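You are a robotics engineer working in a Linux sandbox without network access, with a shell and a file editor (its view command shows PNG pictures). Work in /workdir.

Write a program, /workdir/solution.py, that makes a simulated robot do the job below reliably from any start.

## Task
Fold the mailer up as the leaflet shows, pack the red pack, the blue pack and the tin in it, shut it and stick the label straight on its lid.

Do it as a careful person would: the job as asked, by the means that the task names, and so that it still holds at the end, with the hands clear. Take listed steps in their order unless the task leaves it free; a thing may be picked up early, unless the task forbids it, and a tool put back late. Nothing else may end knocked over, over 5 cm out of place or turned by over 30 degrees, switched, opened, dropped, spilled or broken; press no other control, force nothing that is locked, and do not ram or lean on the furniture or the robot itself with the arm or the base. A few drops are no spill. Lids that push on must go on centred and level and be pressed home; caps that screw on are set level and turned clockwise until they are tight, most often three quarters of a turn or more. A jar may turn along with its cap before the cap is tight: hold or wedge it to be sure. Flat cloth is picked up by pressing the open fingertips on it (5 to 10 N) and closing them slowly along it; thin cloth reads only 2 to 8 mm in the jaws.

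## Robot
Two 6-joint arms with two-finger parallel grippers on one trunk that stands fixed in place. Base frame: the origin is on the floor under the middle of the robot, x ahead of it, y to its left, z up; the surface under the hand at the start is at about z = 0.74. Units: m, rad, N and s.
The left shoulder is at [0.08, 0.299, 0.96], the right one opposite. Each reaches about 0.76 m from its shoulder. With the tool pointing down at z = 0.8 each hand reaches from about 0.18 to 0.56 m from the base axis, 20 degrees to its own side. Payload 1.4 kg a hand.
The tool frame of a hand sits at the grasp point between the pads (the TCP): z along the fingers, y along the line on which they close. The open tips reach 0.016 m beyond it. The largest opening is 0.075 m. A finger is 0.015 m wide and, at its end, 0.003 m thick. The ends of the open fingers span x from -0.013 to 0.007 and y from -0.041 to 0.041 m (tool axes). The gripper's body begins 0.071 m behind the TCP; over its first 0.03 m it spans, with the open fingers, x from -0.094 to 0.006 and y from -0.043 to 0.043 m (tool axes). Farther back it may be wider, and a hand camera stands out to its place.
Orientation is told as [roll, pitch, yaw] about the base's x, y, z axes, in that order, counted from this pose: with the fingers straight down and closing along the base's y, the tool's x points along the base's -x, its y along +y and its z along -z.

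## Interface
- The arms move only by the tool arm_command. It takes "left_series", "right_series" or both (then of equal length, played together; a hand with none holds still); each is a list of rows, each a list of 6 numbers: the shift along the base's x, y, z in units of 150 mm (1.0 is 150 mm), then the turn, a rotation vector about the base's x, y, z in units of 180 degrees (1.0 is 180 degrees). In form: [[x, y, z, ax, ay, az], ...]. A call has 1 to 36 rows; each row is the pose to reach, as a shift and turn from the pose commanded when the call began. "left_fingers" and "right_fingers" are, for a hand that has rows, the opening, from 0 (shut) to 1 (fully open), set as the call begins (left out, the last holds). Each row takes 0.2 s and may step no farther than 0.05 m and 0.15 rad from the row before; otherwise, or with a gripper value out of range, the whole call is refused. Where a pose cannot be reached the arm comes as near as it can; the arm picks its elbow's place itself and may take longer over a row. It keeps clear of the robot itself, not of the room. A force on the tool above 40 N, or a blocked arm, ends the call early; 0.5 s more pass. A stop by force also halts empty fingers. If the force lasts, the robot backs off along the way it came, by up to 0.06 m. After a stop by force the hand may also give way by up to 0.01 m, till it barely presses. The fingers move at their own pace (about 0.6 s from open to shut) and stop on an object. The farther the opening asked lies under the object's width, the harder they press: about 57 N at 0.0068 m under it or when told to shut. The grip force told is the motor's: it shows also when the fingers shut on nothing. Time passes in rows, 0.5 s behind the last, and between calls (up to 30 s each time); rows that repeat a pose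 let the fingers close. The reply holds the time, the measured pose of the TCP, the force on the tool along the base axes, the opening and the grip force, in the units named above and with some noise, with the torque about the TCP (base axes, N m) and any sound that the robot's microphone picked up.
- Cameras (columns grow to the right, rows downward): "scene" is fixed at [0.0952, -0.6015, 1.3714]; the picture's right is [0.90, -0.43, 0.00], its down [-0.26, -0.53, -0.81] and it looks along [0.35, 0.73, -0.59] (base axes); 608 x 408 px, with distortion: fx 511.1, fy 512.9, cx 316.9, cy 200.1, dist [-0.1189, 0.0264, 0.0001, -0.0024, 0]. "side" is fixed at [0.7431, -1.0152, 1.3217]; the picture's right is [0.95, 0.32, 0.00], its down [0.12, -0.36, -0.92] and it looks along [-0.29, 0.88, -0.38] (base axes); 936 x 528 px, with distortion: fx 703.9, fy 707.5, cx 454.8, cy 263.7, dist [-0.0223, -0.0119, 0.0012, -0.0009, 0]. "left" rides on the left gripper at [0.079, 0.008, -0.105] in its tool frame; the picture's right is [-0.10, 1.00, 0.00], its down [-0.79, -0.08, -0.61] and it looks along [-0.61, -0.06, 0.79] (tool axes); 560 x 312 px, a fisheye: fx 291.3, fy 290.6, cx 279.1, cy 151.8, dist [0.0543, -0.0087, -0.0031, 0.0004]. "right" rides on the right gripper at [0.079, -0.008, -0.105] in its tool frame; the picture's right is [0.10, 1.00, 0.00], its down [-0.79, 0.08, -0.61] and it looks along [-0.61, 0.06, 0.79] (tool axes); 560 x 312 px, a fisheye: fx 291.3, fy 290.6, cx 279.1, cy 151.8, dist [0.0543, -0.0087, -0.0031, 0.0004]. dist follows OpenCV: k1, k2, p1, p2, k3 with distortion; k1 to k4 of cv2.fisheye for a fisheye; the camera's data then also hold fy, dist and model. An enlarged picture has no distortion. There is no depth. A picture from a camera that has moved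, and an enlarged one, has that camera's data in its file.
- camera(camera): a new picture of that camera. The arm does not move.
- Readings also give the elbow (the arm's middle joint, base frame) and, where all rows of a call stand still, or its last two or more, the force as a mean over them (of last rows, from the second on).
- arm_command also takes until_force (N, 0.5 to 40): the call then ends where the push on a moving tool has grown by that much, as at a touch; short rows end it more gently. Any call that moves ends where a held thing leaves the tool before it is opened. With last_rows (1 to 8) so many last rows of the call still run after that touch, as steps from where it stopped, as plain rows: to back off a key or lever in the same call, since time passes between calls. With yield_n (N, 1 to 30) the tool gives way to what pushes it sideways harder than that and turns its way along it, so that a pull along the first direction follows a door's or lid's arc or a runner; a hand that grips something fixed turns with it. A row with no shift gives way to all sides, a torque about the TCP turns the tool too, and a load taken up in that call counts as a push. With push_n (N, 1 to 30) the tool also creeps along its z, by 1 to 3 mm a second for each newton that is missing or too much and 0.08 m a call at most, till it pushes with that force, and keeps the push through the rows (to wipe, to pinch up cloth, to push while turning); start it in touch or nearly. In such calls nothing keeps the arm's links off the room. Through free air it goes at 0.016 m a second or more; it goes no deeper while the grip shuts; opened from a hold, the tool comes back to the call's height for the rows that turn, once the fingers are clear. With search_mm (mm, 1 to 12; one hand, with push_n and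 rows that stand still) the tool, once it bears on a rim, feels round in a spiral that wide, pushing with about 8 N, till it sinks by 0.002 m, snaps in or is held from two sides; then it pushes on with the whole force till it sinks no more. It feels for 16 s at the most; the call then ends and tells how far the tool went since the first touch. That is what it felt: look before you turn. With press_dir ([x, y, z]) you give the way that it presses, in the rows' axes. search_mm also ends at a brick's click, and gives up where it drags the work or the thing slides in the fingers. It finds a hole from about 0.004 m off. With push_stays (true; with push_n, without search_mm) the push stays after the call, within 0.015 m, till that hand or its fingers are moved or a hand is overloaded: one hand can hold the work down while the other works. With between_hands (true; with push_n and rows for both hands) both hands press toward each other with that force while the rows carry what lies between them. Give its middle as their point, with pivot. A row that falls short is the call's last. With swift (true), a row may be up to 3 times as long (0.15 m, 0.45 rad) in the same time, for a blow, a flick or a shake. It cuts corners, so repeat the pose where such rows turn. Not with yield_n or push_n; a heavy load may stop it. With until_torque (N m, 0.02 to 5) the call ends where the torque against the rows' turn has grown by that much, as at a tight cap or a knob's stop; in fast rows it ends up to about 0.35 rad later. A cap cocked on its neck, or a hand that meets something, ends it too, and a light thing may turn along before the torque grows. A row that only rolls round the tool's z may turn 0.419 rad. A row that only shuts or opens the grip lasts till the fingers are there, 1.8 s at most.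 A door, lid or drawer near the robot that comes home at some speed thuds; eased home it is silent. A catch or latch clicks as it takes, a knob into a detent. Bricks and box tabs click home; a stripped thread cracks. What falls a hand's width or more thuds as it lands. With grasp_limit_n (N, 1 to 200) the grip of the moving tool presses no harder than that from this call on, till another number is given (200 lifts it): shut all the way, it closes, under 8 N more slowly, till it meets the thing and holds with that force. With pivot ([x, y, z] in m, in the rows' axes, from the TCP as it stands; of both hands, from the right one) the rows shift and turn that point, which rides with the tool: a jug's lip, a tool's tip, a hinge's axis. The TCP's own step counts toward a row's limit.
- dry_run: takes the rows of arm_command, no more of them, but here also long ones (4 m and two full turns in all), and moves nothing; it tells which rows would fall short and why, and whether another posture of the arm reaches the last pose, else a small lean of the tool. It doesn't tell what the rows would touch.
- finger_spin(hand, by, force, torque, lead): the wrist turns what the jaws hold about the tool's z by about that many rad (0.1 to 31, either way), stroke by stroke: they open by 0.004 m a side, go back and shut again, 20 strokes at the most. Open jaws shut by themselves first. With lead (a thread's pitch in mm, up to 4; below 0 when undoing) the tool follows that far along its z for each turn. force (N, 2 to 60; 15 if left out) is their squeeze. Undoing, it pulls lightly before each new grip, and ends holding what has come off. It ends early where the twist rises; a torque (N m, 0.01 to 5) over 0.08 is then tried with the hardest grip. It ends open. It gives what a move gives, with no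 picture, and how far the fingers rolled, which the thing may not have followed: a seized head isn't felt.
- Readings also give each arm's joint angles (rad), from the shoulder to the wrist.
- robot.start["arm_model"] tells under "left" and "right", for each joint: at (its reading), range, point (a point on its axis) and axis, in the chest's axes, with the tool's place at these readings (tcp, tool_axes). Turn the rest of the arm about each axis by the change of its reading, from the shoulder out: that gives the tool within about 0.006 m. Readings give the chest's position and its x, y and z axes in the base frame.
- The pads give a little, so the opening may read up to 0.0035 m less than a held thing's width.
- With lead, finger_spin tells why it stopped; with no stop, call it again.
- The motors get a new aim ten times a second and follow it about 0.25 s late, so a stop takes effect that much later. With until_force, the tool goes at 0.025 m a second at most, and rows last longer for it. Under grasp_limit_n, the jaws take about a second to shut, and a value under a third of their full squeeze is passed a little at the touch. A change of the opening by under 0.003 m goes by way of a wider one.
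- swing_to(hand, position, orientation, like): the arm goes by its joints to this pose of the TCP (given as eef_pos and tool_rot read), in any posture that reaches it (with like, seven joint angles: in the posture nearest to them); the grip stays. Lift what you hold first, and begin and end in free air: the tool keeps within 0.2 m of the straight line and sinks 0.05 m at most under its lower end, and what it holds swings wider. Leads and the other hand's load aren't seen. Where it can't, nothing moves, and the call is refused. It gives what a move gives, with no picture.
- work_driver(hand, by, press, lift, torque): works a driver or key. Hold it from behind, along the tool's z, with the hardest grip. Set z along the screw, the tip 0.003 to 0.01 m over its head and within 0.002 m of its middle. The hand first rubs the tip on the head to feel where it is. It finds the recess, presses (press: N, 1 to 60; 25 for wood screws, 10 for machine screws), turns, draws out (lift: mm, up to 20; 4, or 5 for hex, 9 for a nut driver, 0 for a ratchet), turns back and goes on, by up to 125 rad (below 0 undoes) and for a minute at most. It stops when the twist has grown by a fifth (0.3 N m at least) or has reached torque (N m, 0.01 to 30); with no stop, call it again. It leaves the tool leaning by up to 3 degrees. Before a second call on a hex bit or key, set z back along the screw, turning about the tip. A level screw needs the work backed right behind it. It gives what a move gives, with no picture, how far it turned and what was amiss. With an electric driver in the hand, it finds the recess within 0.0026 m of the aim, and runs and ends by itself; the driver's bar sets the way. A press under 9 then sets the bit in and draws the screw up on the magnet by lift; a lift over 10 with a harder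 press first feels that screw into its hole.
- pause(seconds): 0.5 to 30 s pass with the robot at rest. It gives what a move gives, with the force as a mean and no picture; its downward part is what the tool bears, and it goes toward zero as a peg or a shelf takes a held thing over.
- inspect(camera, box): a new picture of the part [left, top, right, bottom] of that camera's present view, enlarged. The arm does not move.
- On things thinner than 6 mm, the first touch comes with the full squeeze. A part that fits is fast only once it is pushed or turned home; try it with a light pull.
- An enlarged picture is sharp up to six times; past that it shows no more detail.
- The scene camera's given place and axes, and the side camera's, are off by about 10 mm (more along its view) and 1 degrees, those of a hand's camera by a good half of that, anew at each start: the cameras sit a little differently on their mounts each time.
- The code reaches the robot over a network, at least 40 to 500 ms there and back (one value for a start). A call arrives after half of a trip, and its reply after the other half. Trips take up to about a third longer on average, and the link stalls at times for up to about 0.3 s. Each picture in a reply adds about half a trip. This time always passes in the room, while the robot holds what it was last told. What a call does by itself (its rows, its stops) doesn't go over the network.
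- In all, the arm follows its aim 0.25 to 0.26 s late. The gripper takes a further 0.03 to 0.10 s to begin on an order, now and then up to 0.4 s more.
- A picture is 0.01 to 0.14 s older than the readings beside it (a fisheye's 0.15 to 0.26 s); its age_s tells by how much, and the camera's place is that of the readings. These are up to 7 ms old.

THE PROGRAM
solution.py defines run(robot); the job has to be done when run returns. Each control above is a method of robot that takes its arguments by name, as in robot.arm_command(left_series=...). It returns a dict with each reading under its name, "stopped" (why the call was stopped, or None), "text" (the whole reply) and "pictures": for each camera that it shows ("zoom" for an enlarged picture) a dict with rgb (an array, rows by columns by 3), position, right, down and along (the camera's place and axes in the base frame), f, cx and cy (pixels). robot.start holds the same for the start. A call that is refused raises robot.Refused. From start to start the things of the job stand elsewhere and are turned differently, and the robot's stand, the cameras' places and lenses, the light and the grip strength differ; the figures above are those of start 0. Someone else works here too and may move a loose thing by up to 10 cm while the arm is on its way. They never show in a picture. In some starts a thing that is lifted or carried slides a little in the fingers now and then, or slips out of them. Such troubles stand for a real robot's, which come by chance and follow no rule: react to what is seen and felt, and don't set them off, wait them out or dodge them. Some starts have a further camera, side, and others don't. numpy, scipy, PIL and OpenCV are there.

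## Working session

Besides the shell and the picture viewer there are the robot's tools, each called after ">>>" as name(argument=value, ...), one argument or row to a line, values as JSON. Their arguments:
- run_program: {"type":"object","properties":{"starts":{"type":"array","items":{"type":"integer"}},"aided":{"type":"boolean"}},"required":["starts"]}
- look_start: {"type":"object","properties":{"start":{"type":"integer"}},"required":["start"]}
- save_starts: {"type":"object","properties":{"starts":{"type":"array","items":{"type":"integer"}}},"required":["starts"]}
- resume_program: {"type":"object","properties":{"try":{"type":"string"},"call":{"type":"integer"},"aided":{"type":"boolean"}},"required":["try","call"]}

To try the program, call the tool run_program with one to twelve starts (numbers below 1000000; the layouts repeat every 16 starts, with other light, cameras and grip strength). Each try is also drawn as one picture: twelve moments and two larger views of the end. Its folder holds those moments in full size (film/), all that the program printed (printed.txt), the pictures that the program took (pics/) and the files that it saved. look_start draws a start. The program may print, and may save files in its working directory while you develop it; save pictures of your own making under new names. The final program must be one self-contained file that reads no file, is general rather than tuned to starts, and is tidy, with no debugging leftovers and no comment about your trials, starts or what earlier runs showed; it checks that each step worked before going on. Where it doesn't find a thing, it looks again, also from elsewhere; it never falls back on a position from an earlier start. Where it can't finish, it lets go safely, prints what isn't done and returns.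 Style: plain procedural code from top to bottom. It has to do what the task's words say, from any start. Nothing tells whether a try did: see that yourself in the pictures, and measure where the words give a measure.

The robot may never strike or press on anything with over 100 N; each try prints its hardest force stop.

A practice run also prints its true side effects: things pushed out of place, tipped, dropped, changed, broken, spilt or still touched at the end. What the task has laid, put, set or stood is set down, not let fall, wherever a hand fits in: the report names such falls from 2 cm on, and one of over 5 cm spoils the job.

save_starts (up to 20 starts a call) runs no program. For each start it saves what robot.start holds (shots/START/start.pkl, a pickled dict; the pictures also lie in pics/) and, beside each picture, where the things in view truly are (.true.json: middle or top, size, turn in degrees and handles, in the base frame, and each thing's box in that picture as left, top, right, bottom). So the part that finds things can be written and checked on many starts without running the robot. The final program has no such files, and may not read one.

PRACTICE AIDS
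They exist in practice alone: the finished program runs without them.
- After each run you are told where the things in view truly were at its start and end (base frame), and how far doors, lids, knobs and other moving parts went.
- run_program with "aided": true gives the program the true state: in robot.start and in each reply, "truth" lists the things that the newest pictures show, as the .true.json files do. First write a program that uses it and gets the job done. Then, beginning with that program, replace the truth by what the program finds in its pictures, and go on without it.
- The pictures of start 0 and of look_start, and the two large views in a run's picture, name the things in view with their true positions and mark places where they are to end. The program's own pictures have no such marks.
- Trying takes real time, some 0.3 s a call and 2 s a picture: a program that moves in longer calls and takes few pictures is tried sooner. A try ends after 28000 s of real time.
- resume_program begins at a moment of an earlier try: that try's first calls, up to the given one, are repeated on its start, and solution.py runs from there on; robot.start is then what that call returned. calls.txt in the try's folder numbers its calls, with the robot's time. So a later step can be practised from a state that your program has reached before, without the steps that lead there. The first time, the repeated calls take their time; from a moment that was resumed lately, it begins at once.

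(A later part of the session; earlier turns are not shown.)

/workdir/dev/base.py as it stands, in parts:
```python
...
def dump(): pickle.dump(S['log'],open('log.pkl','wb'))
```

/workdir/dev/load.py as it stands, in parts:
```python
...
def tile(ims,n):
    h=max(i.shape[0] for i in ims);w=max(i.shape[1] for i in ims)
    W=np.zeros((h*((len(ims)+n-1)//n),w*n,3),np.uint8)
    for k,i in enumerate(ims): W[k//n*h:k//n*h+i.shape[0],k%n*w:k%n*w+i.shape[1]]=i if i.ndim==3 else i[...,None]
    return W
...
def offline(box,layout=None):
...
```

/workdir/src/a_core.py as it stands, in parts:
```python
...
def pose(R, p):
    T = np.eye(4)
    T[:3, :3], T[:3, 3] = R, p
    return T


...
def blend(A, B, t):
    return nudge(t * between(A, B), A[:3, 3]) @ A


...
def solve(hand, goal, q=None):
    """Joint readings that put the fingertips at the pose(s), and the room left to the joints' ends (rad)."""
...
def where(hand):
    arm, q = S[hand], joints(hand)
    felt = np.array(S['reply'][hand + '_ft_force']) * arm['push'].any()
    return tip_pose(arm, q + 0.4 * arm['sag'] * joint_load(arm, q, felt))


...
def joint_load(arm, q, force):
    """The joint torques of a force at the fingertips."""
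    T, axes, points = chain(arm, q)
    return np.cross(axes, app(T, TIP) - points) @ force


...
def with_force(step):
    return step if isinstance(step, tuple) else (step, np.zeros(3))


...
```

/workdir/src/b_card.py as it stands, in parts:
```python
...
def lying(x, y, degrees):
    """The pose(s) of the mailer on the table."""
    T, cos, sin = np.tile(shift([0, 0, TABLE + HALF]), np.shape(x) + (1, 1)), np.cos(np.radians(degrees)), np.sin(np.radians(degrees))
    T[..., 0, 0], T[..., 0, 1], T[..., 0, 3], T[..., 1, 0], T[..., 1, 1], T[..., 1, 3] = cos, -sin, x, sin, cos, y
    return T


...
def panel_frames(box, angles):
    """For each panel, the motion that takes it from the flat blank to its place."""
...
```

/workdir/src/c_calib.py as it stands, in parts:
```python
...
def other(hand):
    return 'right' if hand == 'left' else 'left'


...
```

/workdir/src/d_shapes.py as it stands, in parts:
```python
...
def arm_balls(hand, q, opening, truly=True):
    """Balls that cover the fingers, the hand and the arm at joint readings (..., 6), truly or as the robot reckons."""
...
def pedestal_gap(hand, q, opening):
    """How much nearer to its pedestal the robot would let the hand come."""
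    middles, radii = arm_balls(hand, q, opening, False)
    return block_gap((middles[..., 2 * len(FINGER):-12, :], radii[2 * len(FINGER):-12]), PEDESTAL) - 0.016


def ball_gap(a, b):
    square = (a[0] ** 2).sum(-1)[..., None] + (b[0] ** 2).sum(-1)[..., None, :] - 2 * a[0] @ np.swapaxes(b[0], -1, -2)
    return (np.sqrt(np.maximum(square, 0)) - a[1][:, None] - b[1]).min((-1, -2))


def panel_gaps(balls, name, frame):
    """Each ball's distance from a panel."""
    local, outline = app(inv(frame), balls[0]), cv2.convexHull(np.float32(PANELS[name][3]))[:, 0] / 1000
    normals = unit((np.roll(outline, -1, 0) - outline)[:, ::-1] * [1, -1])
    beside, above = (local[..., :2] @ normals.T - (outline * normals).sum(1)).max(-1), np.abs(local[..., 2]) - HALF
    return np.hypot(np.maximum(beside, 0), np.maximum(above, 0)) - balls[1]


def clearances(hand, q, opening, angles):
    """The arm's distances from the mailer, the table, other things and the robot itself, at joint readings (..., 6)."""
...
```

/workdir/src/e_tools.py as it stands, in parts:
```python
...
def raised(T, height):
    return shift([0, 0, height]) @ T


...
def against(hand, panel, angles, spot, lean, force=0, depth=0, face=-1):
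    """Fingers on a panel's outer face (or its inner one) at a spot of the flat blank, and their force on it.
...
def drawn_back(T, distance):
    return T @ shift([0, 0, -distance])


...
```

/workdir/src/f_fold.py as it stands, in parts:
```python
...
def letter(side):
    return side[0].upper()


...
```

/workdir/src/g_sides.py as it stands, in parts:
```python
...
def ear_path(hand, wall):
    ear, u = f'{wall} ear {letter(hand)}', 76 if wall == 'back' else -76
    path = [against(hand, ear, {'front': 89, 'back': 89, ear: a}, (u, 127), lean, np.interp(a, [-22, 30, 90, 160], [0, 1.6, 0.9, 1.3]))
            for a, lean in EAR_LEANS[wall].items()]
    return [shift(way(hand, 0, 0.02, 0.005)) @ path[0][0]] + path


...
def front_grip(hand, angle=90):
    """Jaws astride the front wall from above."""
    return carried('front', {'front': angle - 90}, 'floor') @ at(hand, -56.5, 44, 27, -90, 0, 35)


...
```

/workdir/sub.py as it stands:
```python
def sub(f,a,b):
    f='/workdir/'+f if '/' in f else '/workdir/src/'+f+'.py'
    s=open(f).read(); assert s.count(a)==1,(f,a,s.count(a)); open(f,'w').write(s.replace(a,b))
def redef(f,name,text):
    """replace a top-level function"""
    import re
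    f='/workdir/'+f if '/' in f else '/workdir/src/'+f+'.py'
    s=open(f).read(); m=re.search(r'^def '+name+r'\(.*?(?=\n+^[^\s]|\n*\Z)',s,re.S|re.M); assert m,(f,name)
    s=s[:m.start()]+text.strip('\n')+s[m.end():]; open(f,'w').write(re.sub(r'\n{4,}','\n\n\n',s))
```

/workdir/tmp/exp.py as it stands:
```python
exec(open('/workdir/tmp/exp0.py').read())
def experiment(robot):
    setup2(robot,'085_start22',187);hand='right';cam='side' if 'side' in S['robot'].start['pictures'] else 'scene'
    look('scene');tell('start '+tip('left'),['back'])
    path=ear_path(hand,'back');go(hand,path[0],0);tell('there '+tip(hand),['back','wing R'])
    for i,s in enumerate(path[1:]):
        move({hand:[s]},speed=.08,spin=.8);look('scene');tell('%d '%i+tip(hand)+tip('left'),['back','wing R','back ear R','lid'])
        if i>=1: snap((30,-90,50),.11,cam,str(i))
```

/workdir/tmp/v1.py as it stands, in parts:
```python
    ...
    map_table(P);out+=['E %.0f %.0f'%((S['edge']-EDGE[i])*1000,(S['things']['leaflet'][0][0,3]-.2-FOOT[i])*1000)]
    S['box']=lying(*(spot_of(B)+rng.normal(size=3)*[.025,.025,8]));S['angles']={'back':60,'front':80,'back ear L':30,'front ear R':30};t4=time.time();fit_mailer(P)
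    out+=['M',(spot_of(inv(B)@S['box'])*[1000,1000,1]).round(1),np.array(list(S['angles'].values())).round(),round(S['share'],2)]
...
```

```bash
cd /workdir && cat src/f_fold.py src/k_main.py; ls tmp/*.py | head -80; cat devsol build
```

```text
# ---------------------------------------------------------------- the front and back walls

def letter(side):
    return side[0].upper()


def ear_prys(side, wall):
    ear, u = f'{wall} ear {letter(side)}', 78 if wall == 'back' else -78
    return [pry_path(at(side, u, 143.8, -1.5, yaw, back, 7), ear, way(side, 0, -1, 0), 8, [{ear: a} for a in (4, 20, 38)])
            for yaw, back in ((0, -10), (0, -22), (0, 3), (180, 10), (180, 22), (180, -3))]


def lift_ear(hand, wall, work):
    """Pin the floor, and bend an ear up far enough for a finger to get under it."""
    step(wall + ' pry')  #DEV
    ear, path = f'{wall} ear {letter(hand)}', roomiest(hand, ear_prys(hand, wall))
    spots = [at(hand, u, v, 1.5)[:3, 3] for u, v in ((-20, -75), (20, -75), (-20, -30))]
    hold(other(hand), spots, path[::3] + work, way(hand, 0, 4, 0))
    if not lifted(hand, wall):
        S['angles'][ear] = 0
        pry(hand, path)
        S['angles'][ear] = 16
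        tell('  pried')  #DEV
    brace(other(hand), 0, 0)


def ear_grip(side, wall, wall_angle, ear_angle=45, slant=77, camera=1):
    ear, end = f'{wall} ear {letter(side)}', 1 if wall == 'back' else -1
    return gripping(side, ear, {wall: wall_angle, ear: ear_angle}, (end * 85, 119), 90 - end * (90 - slant), camera)


def wall_grip(side, wall, angle, bend=0):
    ear, end = f'{wall} ear {letter(side)}', 1 if wall == 'back' else -1
    angles = {wall: angle, ear: bend + np.interp(angle, [110, 150, 168], [0, -14, -26])}
    return raised(gripping(side, ear, angles, (end * 89, 123), 90 - end * 27, end), np.interp(angle, [100, 130], [0.012, 0]))


def beside_ear(hand, T):
    return shift(way(hand, 0, 0.037, 0.001)) @ T


def scoop(hand, T):
    """Slip the lower finger under a slightly raised ear, and pinch it."""
    go(hand, beside_ear(hand, T), 0.028)
    settle([hand])
    move({hand: [T]}, speed=0.04)
    pinch(hand)


def release(hand, opening=0.03, distance=0.035):
    fingers({hand: opening})
    move({hand: [drawn_back(aimed(hand), distance)]})


def carry(hand, poses, goal, force=0, **options):
    """Go through poses in the mailer's frame, while the hand's grip slides the mailer to a spot."""
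    route = lying(*slide_route(spot_of(S['box']), goal, len(poses)).T)
    move({hand: [(T, -force * UP) for T in route @ inv(S['box']) @ poses]}, **options)
    S['box'] = route[-1]


def lifted(side, wall):
    return max(S['angles'].get(wall, 0), S['angles'].get(f'{wall} ear {letter(side)}', 0)) > 14


def first_work(hand, wall):
    grip = ear_grip(hand, wall, 0)
    return {hand: [grip, beside_ear(hand, grip)] + ([] if lifted(hand, wall) else ear_prys(hand, wall)[0][::3])}


def drag_path(hand, route):
    """A finger's way on the blank along a route, as far out on the hand's own side as there is room."""
    frames, s = panel_frames(np.eye(4), S['angles']), side_of(hand)
    spots = [app(frames[name], np.array([u, side_of(side) * v, 1.5]) / 1000) for side in HANDS
             for name, u, v in (('floor', -20, 50), ('front', -80, 60), ('back', 85, 70), ('lid', 170, 70), ('lid', 215, 40),
                                ('outer ' + letter(side), 0, 125), ('inner ' + letter(side), 0, 182))]
    tracks = [(route @ [*spot, 1])[:, :3] for spot in spots if spot[2] < 0.004]
    tracks.sort(key=lambda track: (track[:, 0].min() < S['edge'] + 0.02) - (s * (track - route[:, :3, 3])[:, 1]).min())
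    poses = roomiest(hand, ([touching(pose(R, p), -UP) for p in track] for track in tracks[:5] for R in stances(hand)[::-1]))
    return list(zip(poses, 2.5 * unit(np.gradient(np.array(poses)[:, :3, 3], axis=0)) - 6 * UP))


def drag(goal):
    """Slide the blank to a spot under a finger of each hand."""
    here, paths = spot_of(S['box']), {}
    route = lying(*np.r_[[here], slide_route(here, goal, 6)].T)
    for hand in HANDS:
        paths[hand] = drag_path(hand, route)
        go(hand, raised(paths[hand][0][0], 0.01), 0)
    move({hand: [(path[0][0], -6 * UP)] for hand, path in paths.items()}, speed=0.03)
    move({hand: path[:-1] for hand, path in paths.items()}, speed=0.06)
    S['box'] = route[-1]
    steer({hand: path[-1:] for hand, path in paths.items()}, 3)
    move({hand: [(where(hand), -3 * UP), raised(where(hand), 0.03)] for hand in HANDS})


def bring_round(wall):
    """Slide and turn the blank until it lies where there is room for all the work on a wall."""
    step('round')  #DEV
    here, best = spot_of(S['box']), (-np.inf, None, None, None)
    spots = spot_grid(here)
    for hand in HANDS:
        rooms, sweeps = zip(*(stage_room((angles, {}, {h: ride.get(h, [])[::2] + work.get(h, []) for h in {*ride, *work}}), spots, origin)
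                              for (angles, ride, work), origin in zip(wall_stages(hand, wall), (here, spots, spots))))
        merit = sum(map(worth, rooms)) / 3 + worth(rooms[0]) - bother(spots, here, sum(sweeps, []))
        merit[0] += 0.008
        index = merit.argmax()
        best = max(best, (merit[index], hand, spots[index], [(m[index], r) for m, r in sum(sweeps, [])]), key=lambda entry: entry[0])
    _, hand, goal, sweeps = best
    print('   round', hand, round(best[0] * 1000), here * [100, 100, 1], goal * [100, 100, 1])  #DEV
    least = 0.002
    for _ in range(8):
        here = spot_of(S['box'])
        if np.linalg.norm((goal - here) / [0.03, 0.03, 8]) < 1:
            if has_room(first_work(hand, wall), least) or (goal == here).all():
                return
            least -= 0.004
        make_way(sweeps)
        step('round')  #DEV
        drag(slide_route(here, goal, 1 + int(abs(goal[2] - here[2]) / 76))[0])
        observe()


def wall_stages(hand, wall):
    second, angles = other(hand), [{**S['angles'], wall: a} for a in (0, 35, 120, 88)]
    rides = [[raised(ear_grip(hand, wall, a), z) for a, z in ((25, 0), (45, 0), (62, 0.012))],
             [wall_grip(second, wall, a) for a in (82, 101, 120)], [wall_grip(second, wall, a) for a in (112, 102, 92)]]
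    taking, pressing = wall_grip(second, wall, 62), {hand: [back_press(hand)]} if wall == 'back' else {}
    after = first_work('left', 'front') if wall == 'back' else {'left': [front_grip('left')]}
    return [(angles[0], {}, first_work(hand, wall)),
            (angles[1], {hand: rides[0]}, {hand: [drawn_back(rides[0][-1], 0.035)], second: [taking, drawn_back(taking, 0.035)]}),
            (angles[2], {second: rides[1]}, {second: [wall_grip(second, wall, a) for a in (135, 152)], **pressing}),
            (angles[3], {second: rides[2]}, {**after, second: [drawn_back(rides[2][-1], 0.035), *after.get(second, [])]})]


def back_press(hand):
    return at(hand, -25, 45, 42, -25, 0, 28)


def take(hand, T, opening=0.045, distance=0.035):
    go(hand, drawn_back(T, distance), opening)
    move({hand: [T]}, speed=0.06)
    pinch(hand)


def start_wall(hand, wall, place):
    """Turn a wall two thirds of the way up by one of its ears, and keep hold of it."""
    ear, angle = f'{wall} ear {letter(hand)}', S['angles'].get(wall, 0)
    grip = ear_grip(hand, wall, 0) if angle < 14 else ear_grip(hand, wall, angle, min(S['angles'].get(ear, 0) + 13, 45))
    lift_ear(hand, wall, [grip])
    step(wall + ' first')  #DEV
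    scoop(hand, grip)
    let_go(other(hand), 0.05)
    stand_by(other(hand))
    S['angles'][wall] = 30
    carry(hand, wall_stages(hand, wall)[1][1][hand], place, 1.5)
    S['angles'].update({wall: 62, ear: 45})
    tell('  turned ' + tip(hand), [wall])  #DEV


def raise_wall(wall):
    """A wall is too short a lever for its stiff crease, so it is turned by its ears, first one and then the other.

    It is then pressed nearly flat on the floor, from where it springs back to upright."""
    begun = int(S['angles'].get(wall, 0) > 48)
    if S['angles'].get(wall, 0) > 74:
        return
    if not begun and (wall == 'back' or not has_room(first_work('left', wall), 0.002)):
        bring_round(wall)
    step(wall + ' plan')  #DEV
    hand, places = best_plan({h: wall_stages(h, wall)[begun:] for h in HANDS})
    second = other(hand)
    if not begun:
        start_wall(hand, wall, places[1])
    step(wall + ' second')  #DEV
    take(second, wall_grip(second, wall, S['angles'][wall], S['angles'].setdefault(f'{wall} ear {letter(second)}', 0)))
    if not begun:
        release(hand)
    stand_by(hand, lying(*places[-2]))
    step(wall + ' over')  #DEV
    carry(second, wall_stages(hand, wall)[2][1][second], places[-2], 2)
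    finish_wall(hand, wall, places[-1])
    observe()
    if S['angles'][wall] < 74:
        raise Trouble(f'the {wall} wall sprang back')


def finish_wall(hand, wall, place):
    second = other(hand)
    move({second: [(wall_grip(second, wall, a), -3 * UP) for a in (135, 152)]}, wait=20 * (wall == 'front'))
    tell('  over ' + tip(second), [wall])  #DEV
    S['angles'].update({wall: 140, f'{wall} ear {letter(hand)}': 0})
    if wall == 'back':
        go(hand, raised(back_press(hand), 0.05), 0)
        move({hand: [raised(back_press(hand), 0.015), (back_press(hand), -8 * UP)]}, speed=0.06, wait=25)
        look('scene');tell('  pressed ' + tip(hand) + tip(second))  #DEV
        let_go(hand, 0.05)
        stand_by(hand, lying(*place))
    move({second: [wall_grip(second, wall, a) for a in (135, 120)]})
    S['angles'][wall] = 84
    step(wall + ' carry')  #DEV
    carry(second, wall_stages(hand, wall)[3][1][second], place)
    release(second)
    stand_by(second)
# ---------------------------------------------------------------- the job

def back_off():
    """Ease off, put back or let go of what is held, and take the hands clear."""
    S['holder'] = None
    for hand in sorted(HANDS, key=lambda hand: -S[hand]['push'][2]):
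        arm = S[hand]
        arm.update(aim=joints(hand), push=np.zeros(3), plan=[])
        try:
            if len(arm['load']):
                go(hand, raised(S['picked'][1], 0.035))
                set_down(*S['picked'], 0.015)
            if aimed(hand)[2, 3] < TABLE + 0.19 or arm['opening'] == 0:
                release(hand, max(arm['opening'], 0.025), 0.04)
            stand_by(hand)
        except (Trouble, S['robot'].Refused):
            clear, room = solve(hand, raised(aimed(hand), 0.05), arm['aim'])
            if room > -0.5:
                follow({hand: joint_track([arm['aim'], clear], 0.05)})


def persist(action, arguments):
    """Do a step, each of which ends with a check; where it fails, look again and go on from what is seen."""
    for attempt in range(4):
        S['attempt'] = attempt
        try:
            if attempt:
                back_off()
            if attempt and action is not survey:
                observe()
            action(*arguments)
            mark('_'.join([action.__name__, *arguments]))  #DEV
            return True
        except (Trouble, S['robot'].Refused) as trouble:
            print('Trouble:', trouble)
            troubled()  #DEV
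    return False


STEPS = [('look the table over', survey), ('find the wares', find_wares),
         ('raise the back wall', raise_wall, 'back'), ('raise the front wall', raise_wall, 'front'),
         ('lock the right side', close_side, 'right'), ('lock the left side', close_side, 'left'), ('pack the wares', pack_all),
         ('fold the left wing', fold_wing, 'left'), ('fold the right wing', fold_wing, 'right'), ('shut the lid', shut_lid),
         ('stick the label on', stick_label), ('press the label down', press_label)]


def work_through(steps):
    for index, (_, action, *arguments) in enumerate(steps):
        if not persist(action, arguments):
            persist(back_off, [])
            print('Not done:', ', '.join(entry[0] for entry in steps[index:]))
            return
    print('The mailer is folded, packed, shut and labelled.')


def run(robot):
    begin(robot)
    work_through(STEPS)
tmp/a1.py
tmp/d2.py
tmp/dry.py
tmp/e1.py
tmp/e2.py
tmp/e3.py
tmp/ear.py
tmp/ear2.py
tmp/exp.py
tmp/exp0.py
tmp/f1.py
tmp/f2.py
tmp/f3.py
tmp/geo.py
tmp/k.py
tmp/k2.py
tmp/l1.py
tmp/l2.py
tmp/l3.py
tmp/o1.py
tmp/o2.py
tmp/o3.py
tmp/o4.py
tmp/o5.py
tmp/ortho.py
tmp/p1.py
tmp/plans.py
tmp/plans2.py
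tmp/pr.py
tmp/q.py
tmp/r1.py
tmp/r2.py
tmp/s.py
tmp/s17.py
tmp/t.py
tmp/t1.py
tmp/v.py
tmp/v1.py
tmp/v2.py
tmp/w.py
#!/bin/bash
rm -rf /workdir/tmp/live; mkdir -p /workdir/tmp/live
sed "s/else: full(robot)/else: batch(robot)/; s/^MAXT=3/MAXT=${1:-3}/" /workdir/dev/both.py > /workdir/solution.py
#!/usr/bin/env python3
import glob,re
s='\n\n'.join(open(f).read().strip('\n')+'\n' for f in sorted(glob.glob('/workdir/src/[a-z]_*.py')))
s=''.join(l for l in s.splitlines(True) if '#DEV' not in l)
open('/workdir/solution.py','w').write(re.sub(r'\n{4,}','\n\n\n',s));compile(s,'solution.py','exec');print(len(s.splitlines()),'lines')
```

```bash
cd /workdir && cat tmp/ear2.py; echo ------; cat dev/both.py; echo -----; cat dev/load.py
```

```text
exec(open('/workdir/dev/load.py').read())
offline((.39,.04,0))
def test(h,T):
    q,r=solve(h,T);bl=arm_balls(h,q,.03);n=(bl[0][:,56:-10],bl[1][56:-10]);pd=block_gap(n,PEDESTAL)-.012
    return min(np.degrees(r.min()),pd.min()*700)
def c(v): return '  .' if v<0 else '%3d'%v
def wg(w,a,e,s):
    end=1 if w=='back' else -1
    return gripping('right',w+' ear R',{w:a,w+' ear R':e},(end*89,118),90-end*(90-s),end)
print('per wall: (e0,s48) (e-15,48) (e-15,56) [75deg] [125deg]')
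for b in[(.32,0,-5),(.35,.0,0),(.35,.1,0),(.35,.1,5),(.33,.2,2),(.38,.1,10),(.41,0,5),(.41,.1,7),(.44,.0,10),(.44,.1,12),(.39,.1,-5),(.41,.1,-10)]:
    S['box']=lying(*b);print(b,' | '.join(''.join(c(test('right',[wg(w,a,e,s) for a in A])) for A,e,s in(((135,148),0,48),((135,148),-15,48),((135,148),-15,56),((75,),0,48),((125,),0,48))) for w in('back','front')))
------
LIMIT=2700
exec(open('/workdir/dev/load.py').read())
MAXT=3
def run(robot):
    if robot.start['time']>1:
        watchdog(400)
        for f in sorted(glob.glob('/workdir/src/[a-z]_*.py')): exec(compile(open(f).read(),f,'exec'),globals())
        exec(open('/workdir/tmp/exp.py').read(),globals())
        try: experiment(robot)
        except Exception: import traceback;print(traceback.format_exc())
        quiet();quiet()
    else: full(robot)
-----
import glob,pickle,time,json,os,sys
for _f in sorted(glob.glob('/workdir/src/[a-z]_*.py')): exec(compile(open(_f).read(),_f,'exec'))
np.set_printoptions(precision=2,suppress=True,linewidth=170)
def save(f,a): cv2.imwrite(f,np.ascontiguousarray(a[...,::-1]) if a.ndim==3 else a)
def tile(ims,n):
    h=max(i.shape[0] for i in ims);w=max(i.shape[1] for i in ims)
    W=np.zeros((h*((len(ims)+n-1)//n),w*n,3),np.uint8)
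    for k,i in enumerate(ims): W[k//n*h:k//n*h+i.shape[0],k%n*w:k%n*w+i.shape[1]]=i if i.ndim==3 else i[...,None]
    return W
NAMES={'front':'front wall','back':'back wall','lid':'lid','tuck':'tuck flap'}
for _n,_s in(('L','left'),('R','right')):
    for _k,_l in(('front ear','front ear'),('back ear','back ear'),('outer','outer wall'),('top','wall top'),('inner','inner wall'),('wing','lid wing')): NAMES[_k+' '+_n]=_s+' '+_l
def truth_state(tr):
    T={t['name']:t for t in tr or []}; m=T.get('mailer')
    ang={k:T['mailer '+v]['now'] for k,v in NAMES.items() if 'mailer '+v in T}
    if m is None: return None,ang
    a=m['yaw']+90;U=rz(a)[:,0]
    for w,e in(('back',1),('front',-1)):
        for n,k in(('left',1),('right',-1)):
            for p in(w+' ear',)+(('lid wing',) if e>0 else()):
                t=T.get(f'mailer {n} {p}')
                if t and w not in ang: x=np.array(t['axis'])*k*e;ang[w]=np.degrees(np.arctan2(x[2],e*x@U))-(ang.get('lid',0) if 'wing' in p else 0)
    if 'outer L' in ang and 'outer R' in ang:
        d=np.subtract(T['mailer left outer wall']['pivot'],T['mailer right outer wall']['pivot']); a+=np.clip(wrap(np.degrees(np.arctan2(-d[0],d[1]))-a),-.4,.4)
    return lying(m['centre'][0],m['centre'][1],a),ang
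def shot(i):
    T={}
    for f in glob.glob(f'/workdir/shots/{i}/pics/*.true.json'): T.update({t['name']:t for t in json.load(open(f))['things']})
    return pickle.load(open(f'/workdir/shots/{i}/start.pkl','rb')),T
def draw(p,box,ang,C=None,col=(0,255,0),img=None):
    im=p['rgb'].copy() if img is None else img; F=panel_frames(box,ang)
    for i,n in enumerate(PANELS):
        uv=project(p,app(F[n],RIM[RIM_PANEL==i]),C); uv=np.int32(uv[in_view(p,uv,0)]+.5); im[uv[:,1],uv[:,0]]=col
    return im
class Counter:
    def __init__(s,robot,n=0,start=None): s.r=robot;s.n=n;s.start=start or robot.start;s.Refused=robot.Refused;s.truth=robot.start.get('truth')
    def __getattr__(s,k):
        def f(**kw):
            s.n+=1; r=getattr(s.r,k)(**kw); s.truth=r.get('truth') or s.truth
            ex={a:b for a,b in r.items() if not a.startswith(('left_','right_','chest','left joints','right joints')) and a not in('text','time','truth','pictures','taken','stops so far') and not a.startswith('stopped in') and b}
            if ex and k!='inspect': print('   [call %d]'%s.n,ex)
            return r
        return f
LOG=[];T0=time.time()
def mark(name):
    d={k:v for k,v in S.items() if k!='robot'}; pickle.dump((d,S['robot'].n,S['robot'].start),open(f'state_{name}.pkl','wb'))
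    print(f"MARK {name} call {S['robot'].n} t={S['reply']['time']} real={time.time()-T0:.0f}",flush=True)
class Fake:
    start={};Refused=Exception
def restore(robot,run,name):
    d,n,start=pickle.load(open(glob.glob(f'/workdir/runs/{run}*/state_{name}.pkl')[0],'rb')); S.clear();S.update(d); S['robot']=Counter(robot or Fake,n,start)
    for h in HANDS: S[h].setdefault('push',np.zeros(3));S[h].setdefault('adrift',False);S[h].setdefault('load',np.zeros((0,4)))
    S.setdefault('things',{});S.setdefault('wall',.485);S['sounds']='';S['attempt']=0
def tell(tag='',keys=None):
    M,a=truth_state(S['robot'].truth)
    m=[t for t in S['robot'].truth or [] if t['name']=='mailer']
    print(tag,'' if M is None else 'box d(%.0f %.0f %.1f) z%.0f tilt %s'%(*(app(inv(S['box']),M[:3,3])[:2]*1000),wrap(heading(M)-heading(S['box'])),m[0]['centre'][2]*1000,m[0]['tilt']),
      {k:round(v) for k,v in a.items() if (abs(v)>0.6 if keys is None else k in keys)},flush=True)
def tip(h):
    B=inv(S['box']); return '%s at %s aim %s F %s'%(h[0],(app(B,where(h)[:3,3])*1000).round(1),(app(B,aimed(h)[:3,3])*1000).round(0),(B[:3,:3]@S['reply'][h+'_ft_force']).round(0))
FILM=[]
def snap(at=(0,0,30),rad=0.13,cam='scene',tag=''):
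    p=dict(S['robot'].start['pictures'][cam]);p['pose']=camera_pose(p);P=app(S['box'],np.array(at)/1000)
    c=project(p,P); s=rad*p['f']/app(inv(p['pose']),P)[2]; H,W=p['rgb'].shape[:2]
    im=S['robot'].inspect(camera=cam,box=[int(max(0,c[0]-s)),int(max(0,c[1]-s)),int(min(W,c[0]+s)),int(min(H,c[1]+s))])['pictures']['zoom']['rgb']
    film(im,tag)
def film(im,tag=''):
    im=cv2.resize(im,(600,int(600*im.shape[0]/im.shape[1])),interpolation=cv2.INTER_AREA); cv2.putText(im,f'{len(FILM)} {tag}',(4,18),0,0.6,(255,0,0),2); FILM.append(im)
    k=(len(FILM)-1)//12; save(f'/workdir/tmp/film{k}.jpg',tile(FILM[12*k:],3));save(f'myfilm{k}.jpg',tile(FILM[12*k:],3))
def true_box():
    """dev: follow the box by truth, keeping the calibration's gauge"""
    M,a=truth_state(S['robot'].truth)
    if M is None: print('no truth');return
    if 'gauge' not in S: S['gauge']=S['box']@inv(M)
    S['box']=S['gauge']@M
import threading
def watchdog(seconds):
    def bark(): print('WATCHDOG',flush=True); os._exit(3)
    t=threading.Timer(seconds,bark); t.daemon=True; t.start()
watchdog(globals().get("LIMIT",int(os.environ.get("LIMIT",600))))
def true_things(tr):
    for t in tr or []:
        if t['name'] in('red pack','blue pack','tin'): S['things'][t['name']]=(pose(rz(t['yaw']),t['centre']),np.array(t['size'])/2)
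        if t['name']=='label' and 'feeder' not in S['things']: S['things']['feeder']=(pose(rz(wrap(t['yaw']+90,180)),t['centre'])@shift([.03,0,-.0375]),np.array([.072,.06,.039]))
def true_angles():
    S['angles'].update(truth_state(S['robot'].truth)[1])

WORST={};STEP=['']
def monitor():
    """dev: record the least clearances of all tracks"""
    plain=send
    def f(tracks,*a,**k):
        for h,t in tracks.items():
            t=np.array(t);c=clearances(h,t,S[h]['opening'],S['angles']);r=S[h]['range']
            c['room']=np.minimum(t-r[:,0],r[:,1]-t).min(1)*.0573
            bl=arm_balls(h,t,S[h]['opening']);bl=(bl[0][:,:-10],bl[1][:-10]);del c['things'],c['mailer'],c['table'],c['body']
            c.update({n:block_gap(bl,b) for n,b in dict(S['things'],mast=MAST).items() if STEP[0] not in('aside','pack')})
            for n in c:
                key=(STEP[0]+" "+h[0],n);WORST[key]=min(WORST.get(key,99),c[n].min()*1000)
        return plain(tracks,*a,**k)
    globals()['send']=f
def step(name): STEP[0]=name
def worst():
    lim=dict(things=10,pedestal=3,partner=3,room=2)
    print('  tight:',' '.join(f'{k[0]}/{k[1]}={v:.0f}' for k,v in WORST.items() if v<lim.get(k[1],8)));WORST.clear()
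class Ideal:
    Refused=Exception;truth=None;n=0
    def __init__(s,start): s.start=start;s.t=0
    def arm_command(s,**k):
        s.t+=.8+.2*len(k.get('left_series',k.get('right_series')));s.n+=1
        r=dict(s.start,stopped=None,heard='click',time=round(s.t,1))
        for h in HANDS:
            T=chain(S[h],S[h]['aim'])[0];r[h+'_eef_pos']=T[:3,3];r[h+'_tool_rot']=Rotation.from_matrix(T[:3,:3]@DOWN).as_euler('xyz')
            r[h+'_joint angles']=np.insert(S[h]['aim'],2,0);r[h+'_ft_force']=-S[h]['push'];r[h+'_width']=max(.002,S[h]['opening'])
        return r
    def pause(s,seconds): s.t+=seconds;return S['reply']
def offline(box,layout=None):
    st,T=shot(layout or 0);begin(Ideal(st));S['box']=lying(*box) if box else truth_state(T.values())[0]
    g=globals()
    for n in 'tell snap mark look locate peek troubled judge_packed spot_label keep judge_thing'.split(): g[n]=lambda *a,**k:None
    def obs(hands=HANDS):
        hands=[h for h in hands if h!=S['holder']]
        for h in hands: stand_by(h)
        fingers({h:.075 for h in hands});S['robot'].t+=2
    S['wall']=.49;g.update(observe=lambda *a:obs(*a) or [0],is_folded=lambda e,p:S['angles'].get(e,0)>45,holds=lambda n:True,is_inside=lambda n,p:True,pinch=lambda h:fingers({h:0}),fit_label=lambda p,place,*a:(place,99))
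    if layout is not None: true_room(layout);true_label(layout)
    park('left');stand_by('right')
BOXES=[(.35,.0,0),(.36,.12,-12),(.36,-.1,12),(.43,.1,10),(.43,-.08,-12),(.352,.043,16),(.38,0,-15)]

def dev(robot,run,name):
    restore(robot,run,name);monitor()
def quiet(): print(' '*2500+'.',flush=True)


EDGE=[.19,.19,.19,.17,.30,.20,.17,.27,.29,.335,.22,.23,.23,.34,.23,.23]
FOOT=[.66,.62,.66,.615,.78,.68,.615,.75,.76,.81,.68,.70,.70,.82,.72,.69]
WALLY=np.array([.43,.432,.432,.483,.531,.432,.483,.48,.48,.435,.483,.483,.483,.48,.48,.432])+.0115
def true_room(i):
    true_things(shot(i)[1].values());S['things']['tin'][0][:3,:3]=np.eye(3);S['edge']=EDGE[i]
    set_wall(WALLY[i]);S['things'].update(leaflet=(shift([FOOT[i]+.2,.1,.8]),np.array([.2,.25,.15])))

def peek(tag,hand='right'):
    P=where(hand)[:3,3] if tag!='end' else app(S['box'],[0,0,.06]);film(look(hand)['rgb'],tag);l=[t for t in S['robot'].truth or [] if t['name']=='label']
    snap(app(inv(S['box']),P)*1000,.09,'side',tag);print('  ',tag,tip(hand),'w%.1f'%(S['reply'][hand+'_width']*1000),[{k:v for k,v in t.items() if k not in('name','box')} for t in l])
def true_label(i):
    l=shot(i)[1]['label'];S['label']=S.get('gauge',np.eye(4))@pose(rz(wrap(l['yaw']+90,180)),l['centre'])

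def start_pictures(i):
    """dev: a start's pictures, placed on the true blank"""
    st,T=shot(i);begin(Ideal(st));S['box']=truth_state(T.values())[0];Ideal.camera=lambda s,camera:s.start
    P=[look(c) for c in('scene','left','right')]
    for p in P:
        unhidden(p);p['pose'],_,p['support']=sight_blank(p,S['box'],(36,18,8,4,2) if p['camera']!='scene' else (18,8,4,2))
    return P,T
FITS=[]
def show_fit(views,bodies,share):
    for v in views:
        im=np.uint8(np.clip(v['rgb']*np.where(v['clear']>0,1,.5)[...,None],0,255));im[...,2]=np.where(v['shown']>127,0,im[...,2])
        im[cv2.morphologyEx(silhouette(v,bodies),cv2.MORPH_GRADIENT,np.ones((2,2)))>0]=(0,0,255)
        im=np.ascontiguousarray(im.transpose(1,0,2));cv2.putText(im,'%d %.2f'%(len(FITS),share),(4,16),0,.55,(255,0,0),2);FITS.append(im)
LEAST=-1;KEPT=[0];SHADOW=False
def keep(tag,pictures):
    KEPT[0]+=1;P=[{k:v for k,v in p.items() if k not in('smooth','unhidden')} for p in pictures]
    pickle.dump((tag,STEP[0],P,{k:v for k,v in S.items() if k!='robot'},S['robot'].truth,S['robot'].start if tag=='survey' else None),open('kept_%03d.pkl'%S['robot'].n,'wb'))
def judge():
    M,a=truth_state(S['robot'].truth);A=S['angles'];names=[n for n in A if n not in S['locked']]
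    if M is None: print('OBS',STEP[0],spot_of(S['box'])*[1000,1000,1],'%.2f'%S['share'],{n:round(A[n]) for n in names});return
    d=spot_of(inv(S.get('gauge',np.eye(4))@M)@S['box'])*[1000,1000,1]
    print('OBS',S['robot'].n,STEP[0],'err',d.round(1),'%.2f'%S['share'],' '.join(f"{n.replace(' ear ','E').replace(' ','')}={A[n]:.0f}/{a.get(n,np.nan):.0f}" for n in names),flush=True)
    if SHADOW and np.linalg.norm(d/[6,6,3])>1: print('   SUBSTITUTED');true_box()
def judge_thing(name):
    for t in S['robot'].truth or []:
        if t['name']==name: print('   seen',name,wrap(spot_of(inv(S.get('gauge',np.eye(4))@pose(rz((t['yaw']+90*(name=='label'))*(name!='tin')),t['centre']))@(S['label'] if name=='label' else S['things'][name][0]))*[1000,1000,1],180).round(1))
def judge_packed():
    print('   packed',[(t['name'],(app(inv(S['box'])@S.get('gauge',np.eye(4)),t['centre'])*1000).round(),round(wrap(t['yaw']-heading(S['box']),180)),t.get('tilt')) for t in S['robot'].truth or [] if t['name'] in WARES])
def troubled():
    print('   at',STEP[0],'call',S['robot'].n,tip('left'),tip('right'));tell('   ');snap(rad=.2,tag=STEP[0])
    TROUBLES.append(STEP[0])
    if len(TROUBLES)>globals().get('MAXT',3): worst();quiet();quiet();raise SystemExit
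TROUBLES=[]
def full(robot):
    begin(Counter(robot));monitor();step('survey')
    try:
        if persist(survey,[]):
            M=truth_state(robot.start.get('truth'))[0]
            if M is not None: S['gauge']=S['box']@inv(M);print('gauge',spot_of(inv(M)@S['box'])*[1000,1000,1]);S['robot'].truth=robot.start['truth'];judge_thing('label')
            print('edge',S['edge'],'foot',S['things']['leaflet'][0][0,3]-.2);work_through(STEPS[1:globals().get('UPTO',99)])
    except SystemExit: return
    except Exception: import traceback;print(traceback.format_exc())
    worst();quiet();quiet()

def kept(run,n):
    tag,st,P,d,tr,start=pickle.load(open(glob.glob(f'/workdir/runs/{run}*/kept_{n:03d}.pkl')[0],'rb'));S.clear();S.update(d);S['robot']=Ideal(start or {});S.setdefault('wall',.485);S['robot'].truth=tr;S['robot'].n=n;step(st);return P

def batch(robot,primaries=2):
    """dev: later starts only fill a slot while a first one is still running"""
    d='/workdir/tmp/live/';first=len(glob.glob(d+'*'))<primaries;me=d+str(os.getpid())+os.path.basename(os.getcwd());open(me+('.run' if first else '.fill'),'w')
    if not first:
        plain=Counter.__getattr__
        def g(s,k):
            if not glob.glob(d+'*.run'): print('FILLER ENDS');worst();quiet();quiet();raise SystemExit
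            return plain(s,k)
        Counter.__getattr__=g
    try: full(robot)
    finally:
        if first: os.rename(me+'.run',me+'.done')
```

```bash
cd /workdir && grep -h "plan side hold" runs/08[3-5]*/printed.txt runs/07[5-6]*/printed.txt | head -20; cat > tmp/q2.py <<'EOF'
exec(open('/workdir/dev/load.py').read())
from scipy.ndimage import maximum_filter
offline((.38,.1,6),10)
A=[-22,5,30,45,60,75,90,105,120,140,160]
Y,B,O=np.arange(-100,71,10),np.arange(-50,16,5),np.arange(0,61,5)
L=np.array(list(product(Y,B,O)))
def table(h,spot):
    S['box']=lying(*spot);S['angles'].update(front=90,back=85)
    o=other(h);S[o]['aim']=solve(o,front_grip(o))[0];S[o]['push']=-13*UP;S[o]['opening']=0
    pt=S[o];told=pt['aim']+joint_load(pt,pt['aim'],pt['push'])/STIFFNESS
    out=[]
    for a in A:
        ear='back ear '+letter(h)
        p=against(h,ear,{'back':89,ear:a},(76,127),(0,0,0))[0][:3,3]
        T=np.array([pose(R,p) for R in ROT[h]]);T[:,:3,:3]=S['box'][:3,:3]@T[:,:3,:3]
        q,r=solve(h,T);bl=arm_balls(h,q,0);near=(bl[0][:,:-10],bl[1][:-10])
        wing=np.min([panel_gaps(near,n,panel_frames(S['box'],dict(front=90,back=b))[n]).min(1) for n in('wing '+letter(h),'lid','tuck') for b in(75,80,85,91)],0)
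        F=panel_frames(S['box'],dict(front=90))
        fr=np.min([panel_gaps(near,n,F[n]).min(1) for n in('front','front ear '+letter(h),'outer '+letter(h),'inner '+letter(h))],0)
        pa=np.concatenate([np.min([ball_gap((bl[0][k:k+300],bl[1]),arm_balls(o,x,0)) for x in(pt['aim'],told)],0) for k in range(0,len(q),300)])-.015
        out.append(np.stack([wing,fr,pa,pedestal_gap(h,q,0),r*.0573],1)*1000)
    return np.array(out)
S['box']=np.eye(4)
ROT={h:[at(h,0,0,0,*l)[:3,:3] for l in L] for h in HANDS}
cases=[('right',(.37,.1,6)),('right',(.39,.05,0)),('left',(.37,-.05,0)),('right',(.41,.075,6)),('left',(.41,-.025,0))]
R=np.array([table(*c) for c in cases]);pickle.dump((A,Y,B,O,L,R),open('tmp/eart.pkl','wb'))
EOF
time python3 tmp/q2.py
```

```text
   plan side hold left 18 [39  7  6] [37 10  0]
   plan side hold left 19 [37 10  0] [37 10  0]
   plan side hold left 19 [37 10  1] [37 10  1]
   plan side hold left 19 [37 10  1] [37 10  0]
   plan side hold left 19 [39 10 14] [37 12  6]
   plan side hold right 19 [37 12  6] [39  7  6]
   plan side hold right 20 [39  8  5] [39  8  5]
   plan side hold left 8 [41 15  9] [42 15  6]
   plan side hold left 19 [41 15  6] [42 15  6]
   plan side hold left 20 [42 15  7] [42 15  7]
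   plan side hold left 18 [42 15  8] [42 15  6]
   plan side hold left 19 [37  9 13] [35 15 18]
   plan side hold right 18 [35 15 18] [43 10 18]
   plan side hold right 20 [43 10 18] [43 10 18]
   plan side hold right 20 [43 10 19] [43 10 18]
   plan side hold left 20 [36  5  0] [37  5  0]
   plan side hold left 20 [36  5 -5] [37  5  0]
   plan side hold left 16 [36  6 -9] [37  7  0]
   plan side hold left 16 [36 13 -9] [37 10  6]
   plan side hold left 20 [38 10 12] [38 10 12]
real	1m20.759s
user	1m19.340s
sys	0m1.420s
```

```bash
cd /workdir && cat > tmp/q3.py <<'EOF'
import pickle,numpy as np
from scipy.ndimage import maximum_filter,minimum_filter
A,Y,B,O,L,R=pickle.load(open('tmp/eart.pkl','rb'))
np.set_printoptions(precision=0,suppress=True,linewidth=170)
for use in([0],[0,1,3],[2,4],[0,1,2,3,4]):
    M=R[use].min(0);sc=np.minimum((M-[10,3,-3,0,0]).min(-1),12).reshape(len(A),len(Y),len(B),len(O))
    val=-np.exp(-sc/3)
    V=[val[0]]
    for k in range(1,len(A)): V.append(val[k]+maximum_filter(V[-1],(5,5,5),mode='nearest'))
    idx=[np.unravel_index(V[-1].argmax(),V[-1].shape)]
    for k in range(len(A)-2,-1,-1):
        G=np.indices(V[k].shape);d=np.abs(G-np.array(idx[0])[:,None,None,None])
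        idx.insert(0,np.unravel_index(np.where(d.max(0)<=2,V[k]-.002*(d**2).sum(0),-1e9).argmax(),V[k].shape))
    print(use)
    for k,i in enumerate(idx): j=np.ravel_multi_index(i,V[0].shape);print('  ',A[k],L[j],M[k,j])
EOF
python3 tmp/q3.py
```

```text
[0]
   -22 [ 20 -35  55] [ 35.  20. 137. 127.  36.]
   5 [ 20 -35  55] [ 40.  16. 143. 112.  33.]
   30 [ 20 -35  55] [ 40.  16. 144.  97.  30.]
   45 [ 20 -35  55] [ 40.  16. 141.  88.  28.]
   60 [ 20 -35  55] [ 40.  17. 137.  81.  27.]
   75 [ 20 -35  55] [ 40.  17. 130.  75.  26.]
   90 [ 20 -35  55] [ 39.  17. 122.  72.  25.]
   105 [ 20 -35  55] [ 38.  17. 115.  71.  25.]
   120 [ 20 -35  55] [ 35.  17. 108.  73.  26.]
   140 [ 20 -35  55] [27. 18. 97. 77. 27.]
   160 [ 30 -40  50] [23. 15. 67. 69. 28.]
[0, 1, 3]
   -22 [ 20 -35  55] [ 35.  20. 137. 116.  32.]
   5 [ 20 -35  55] [ 40.  16. 143. 101.  29.]
   30 [ 20 -35  55] [ 40.  16. 144.  86.  26.]
   45 [ 20 -35  55] [ 40.  16. 141.  77.  24.]
   60 [ 20 -35  55] [ 40.  17. 137.  70.  22.]
   75 [ 20 -35  55] [ 40.  17. 130.  65.  21.]
   90 [ 20 -35  55] [ 39.  17. 122.  63.  21.]
   105 [ 20 -35  55] [ 38.  17. 115.  63.  21.]
   120 [ 20 -35  55] [ 35.  17. 107.  65.  21.]
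   140 [ 20 -35  55] [27. 18. 97. 71. 23.]
   160 [ 30 -40  50] [23. 15. 66. 64. 23.]
[2, 4]
   -22 [ 20 -35  55] [ 35.  20. 137.  96.  28.]
   5 [ 20 -35  55] [ 40.  16. 143.  81.  25.]
   30 [ 20 -35  55] [ 40.  16. 144.  66.  22.]
   45 [ 20 -35  55] [ 40.  16. 141.  57.  20.]
   60 [ 20 -35  55] [ 40.  17. 137.  50.  18.]
   75 [ 20 -35  55] [ 40.  17. 130.  45.  17.]
   90 [ 20 -35  55] [ 39.  17. 122.  43.  16.]
   105 [ 20 -35  55] [ 38.  17. 115.  43.  16.]
   120 [ 20 -35  55] [ 35.  17. 108.  45.  17.]
   140 [ 20 -35  55] [27. 18. 97. 51. 19.]
   160 [ 30 -40  50] [23. 15. 67. 45. 19.]
[0, 1, 2, 3, 4]
   -22 [ 20 -35  55] [ 35.  20. 137.  96.  28.]
   5 [ 20 -35  55] [ 40.  16. 143.  81.  25.]
   30 [ 20 -35  55] [ 40.  16. 144.  66.  22.]
   45 [ 20 -35  55] [ 40.  16. 141.  57.  20.]
   60 [ 20 -35  55] [ 40.  17. 137.  50.  18.]
   75 [ 20 -35  55] [ 40.  17. 130.  45.  17.]
   90 [ 20 -35  55] [ 39.  17. 122.  43.  16.]
   105 [ 20 -35  55] [ 38.  17. 115.  43.  16.]
   120 [ 20 -35  55] [ 35.  17. 107.  45.  17.]
   140 [ 20 -35  55] [27. 18. 97. 51. 19.]
   160 [ 30 -40  50] [23. 15. 66. 45. 19.]
```

```bash
cd /workdir && cat > tmp/q.py <<'EOF'
exec(open('/workdir/dev/load.py').read())
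offline((.38,.1,6),10);h='right'
S['angles'].update(front=90,back=78)
o=other(h);S[o]['aim']=solve(o,front_grip(o))[0];S[o]['push']=-13*UP;S[o]['opening']=0
def ev(leans):
    EAR_LEANS['back']=leans;print(leans)
    P=[with_force(s)[0] for s in ear_path(h,'back')][1:];n=2
    T=[blend(a,b,k/n) for a,b in zip(P,P[1:]) for k in range(n)]+[P[-1]];E=np.interp(np.arange(len(T))/n,range(len(P)),list(leans))
    q,r=solve(h,T);B=arm_balls(h,q,0);B=(B[0][:,:-10],B[1][:-10])
    def g(names,**a): return np.min([panel_gaps(B,n,panel_frames(S['box'],{'front':90,'back':89,**{k.replace('_',' '):v for k,v in a.items()}})[n]) for n in names],0).min(1)*1000
    def pr(t,v): print('%-9s'%t,''.join('%5d'%round(x) for x in v))
    pr('ear',E)
    for b in(74,82,90,95): pr('wing %d'%b,g(('wing R','lid','tuck'),back=b))
    for e in(-10,30,60,92): pr('fear %d'%e,g(('front','front ear R'),front_ear_R=e))
    ends=np.flatnonzero(np.tile(FINGER[:,2]>0.0,2))
    pr('own',[np.delete(panel_gaps((B[0][i],B[1]),'back ear R',panel_frames(S['box'],{'back':89,'back ear R':e})['back ear R']),ends).min()*1000 for i,e in enumerate(E)])
    pr('back',g(('back',)));c=clearances(h,q,0,S['angles']);pr('partner',c['partner']*1000);pr('pedestal',c['pedestal']*1000);pr('things',c['things']*1000)
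ev(EAR_LEANS['back'])
ev({-22:(10,-5,48),30:(10,-8,49),60:(15,-24,49),90:(20,-33,48),120:(22,-36,47),140:(25,-38,47),160:(28,-40,47)})
EOF
python3 tmp/q.py
```

```text
{-22: (0, -5, 41), 30: (0, -4, 44), 60: (0, -22, 43), 90: (0, -38, 39), 120: (-30, -38, 22), 140: (-60, -38, 24), 160: (-75, -38, 24)}
ear         -22    4   30   45   60   75   90  105  120  130  140  150  160
wing 74      15   22   25   27   31   34   41   32   41   42   41   38   36
wing 82      15   19   26   23   26   25   30   16   23   30   34   32   30
wing 90      22   20   23   22   22   17   19   -1    5   11   17   18   20
wing 95      28   23   23   21   19   17   11   -9   -7   -2    4    5    7
fear -10     84   80   78   58   44   38   36   31   29   20   15   15   15
fear 30      77   79   68   52   38   23   12   20   27   23   17   16   15
fear 60      82   67   53   42   27   16    4    7   16   20   17   16   15
fear 92      81   68   56   47   37   27   15    6    3    6    9   12   15
own          -3   -2    4    4    5    6    7    8    1    0    1    2    5
back         31   30   33   31   31   29   30   27   27   25   22   17   13
partner     177  178  174  159  145  127  110   85   55   35   16    9    4
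pedestal    195  181  168  140  114   96   81   85   92  104   99   98   97
things       63   62   61   69   85  106  129  158  186  181  176  175  174
{-22: (10, -5, 48), 30: (10, -8, 49), 60: (15, -24, 49), 90: (20, -33, 48), 120: (22, -36, 47), 140: (25, -38, 47), 160: (28, -40, 47)}
ear         -22    4   30   45   60   75   90  105  120  130  140  150  160
wing 74      27   32   40   43   46   47   49   46   43   39   36   34   30
wing 82      29   30   36   40   44   43   43   40   35   31   28   26   24
wing 90      35   31   33   35   40   38   39   34   28   24   20   18   16
wing 95      40   33   33   31   37   34   33   27   22   19   16   14   11
fear -10     86   77   72   56   47   43   35   28   23   22   22   23   25
fear 30      78   77   67   52   37   24   10    7    2   -2   -5   -6   -5
fear 60      82   67   52   42   30   18    8    2   -3   -2   -3   -1    1
fear 92      82   68   56   47   37   29   19   13    7    6    3    3    2
own          -3   -3    4    5    6    8   10   11   12   12   13   10    8
back         31   29   34   32   32   30   30   27   25   22   18   15   11
partner     179  178  175  162  146  131  117  105   93   85   76   70   63
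pedestal    196  178  160  135  113  101   90   88   84   83   83   83   83
things       39   43   49   64   83   99  115  123  131  133  136  137  139
```

```bash
cd /workdir && cat >> tmp/q.py <<'EOF'
ev({-22:(10,-5,46),30:(10,-7,47),60:(15,-18,48),90:(25,-24,47),120:(35,-25,44),140:(42,-24,42),160:(48,-24,42)})
ev({-22:(15,-5,46),30:(15,-7,47),60:(25,-16,48),90:(35,-20,47),120:(45,-22,40),140:(50,-22,36),160:(55,-22,34)})
EOF
sed -i 's/^ev(EAR_LEANS.*//; s/^ev({-22:(10,-5,48).*//' tmp/q.py; sed -i "s/;pr('things',c\['things'\]\*1000)/;pr('room',np.degrees(r))/" tmp/q.py; python3 tmp/q.py
```

```text
{-22: (10, -5, 46), 30: (10, -7, 47), 60: (15, -18, 48), 90: (25, -24, 47), 120: (35, -25, 44), 140: (42, -24, 42), 160: (48, -24, 42)}
ear         -22    4   30   45   60   75   90  105  120  130  140  150  160
wing 74      24   30   37   39   44   45   46   41   37   34   29   25   22
wing 82      26   27   33   36   38   37   38   33   29   23   18   15   12
wing 90      32   28   30   31   35   32   30   23   18   13    8    6    5
wing 95      38   31   30   28   30   29   26   18   12    8    4    4    2
fear -10     86   79   75   63   54   51   45   40   34   35   36   37   39
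fear 30      79   78   67   55   41   30   18   17   12   11   12   12   14
fear 60      82   67   53   43   32   23   13    8    5    8   10   13   11
fear 92      82   68   56   47   37   29   21   16   11   11   10   13   13
own          -3   -2    4    5    7    9   10   11   11   11   10    8    5
back         31   29   34   31   31   29   29   26   23   18   15   11    7
partner     175  175  175  164  151  134  117  100   83   72   63   57   52
pedestal    196  179  162  142  123  114  106  108  110  116  123  129  136
room         45   45   45   48   51   54   51   45   40   37   34   31   27
{-22: (15, -5, 46), 30: (15, -7, 47), 60: (25, -16, 48), 90: (35, -20, 47), 120: (45, -22, 40), 140: (50, -22, 36), 160: (55, -22, 34)}
ear         -22    4   30   45   60   75   90  105  120  130  140  150  160
wing 74      25   30   39   42   45   45   46   43   38   32   26   22   17
wing 82      28   28   34   37   42   40   40   33   27   20   14   10    5
wing 90      35   30   31   31   34   32   32   25   17   10    4    0   -4
wing 95      40   33   31   29   30   26   25   18   13    6    0   -3   -5
fear -10     88   81   77   68   61   47   46   41   35   35   36   37   40
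fear 30      81   80   67   55   42   32   21   19   16   16   17   19   22
fear 60      82   67   52   43   33   24   15    9    9   13   16   17   17
fear 92      82   68   56   47   38   29   22   17   11   11   11   13   17
own          -3   -3    4    6    8    9   11   11   10   10    9    8    5
back         31   29   34   31   32   29   29   26   24   19   15   11    7
partner     170  170  172  158  143  128  112   91   70   59   48   41   35
pedestal    197  180  163  146  131  125  119  120  123  127  132  139  145
room         45   45   45   47   49   51   44   39   34   31   29   27   25
```

```bash
cd /workdir && cat > tmp/s.py <<'EOF'
from sub import *
sub('g_sides',"""{-22: (0, -5, 41), 30: (0, -4, 44), 60: (0, -22, 43), 90: (0, -38, 39), 120: (-30, -38, 22), 140: (-60, -38, 24),
             160: (-75, -38, 24)}}""","""{-22: (10, -5, 45), 30: (10, -7, 46), 60: (15, -18, 47), 90: (25, -26, 47), 120: (33, -28, 45), 140: (38, -28, 44),
             160: (42, -28, 44)}}""")
EOF
PYTHONPATH=. python3 tmp/s.py
cat >> tmp/q.py <<'EOF'
path=ear_path(h,'back')
for P in([path[-2][0], raised(path[-3][0], 0.015), raised(path[-3][0], 0.055)],[path[-2][0],drawn_back(path[-2][0],.03),drawn_back(path[-2][0],.07)]):
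  q,r=solve(h,P);B=arm_balls(h,q,0)
  for n,a in(('wing R',dict(back=86)),('front ear R',{'front':90,'front ear R':30}),('back ear R',{'back':86,'back ear R':90})): print(n,panel_gaps(B,n,panel_frames(S['box'],a)[n]).min(1)*1000)
EOF
sed -i 's/^ev({.*//' tmp/q.py; python3 tmp/q.py
```

```text
wing R [18.02 25.79 22.65]
front ear R [ 5.79 21.36 54.29]
back ear R [-4.28 -1.31 20.41]
wing R [18.02 37.69 56.86]
front ear R [ 5.79 23.3  32.93]
back ear R [-4.28 -1.3  28.37]
```

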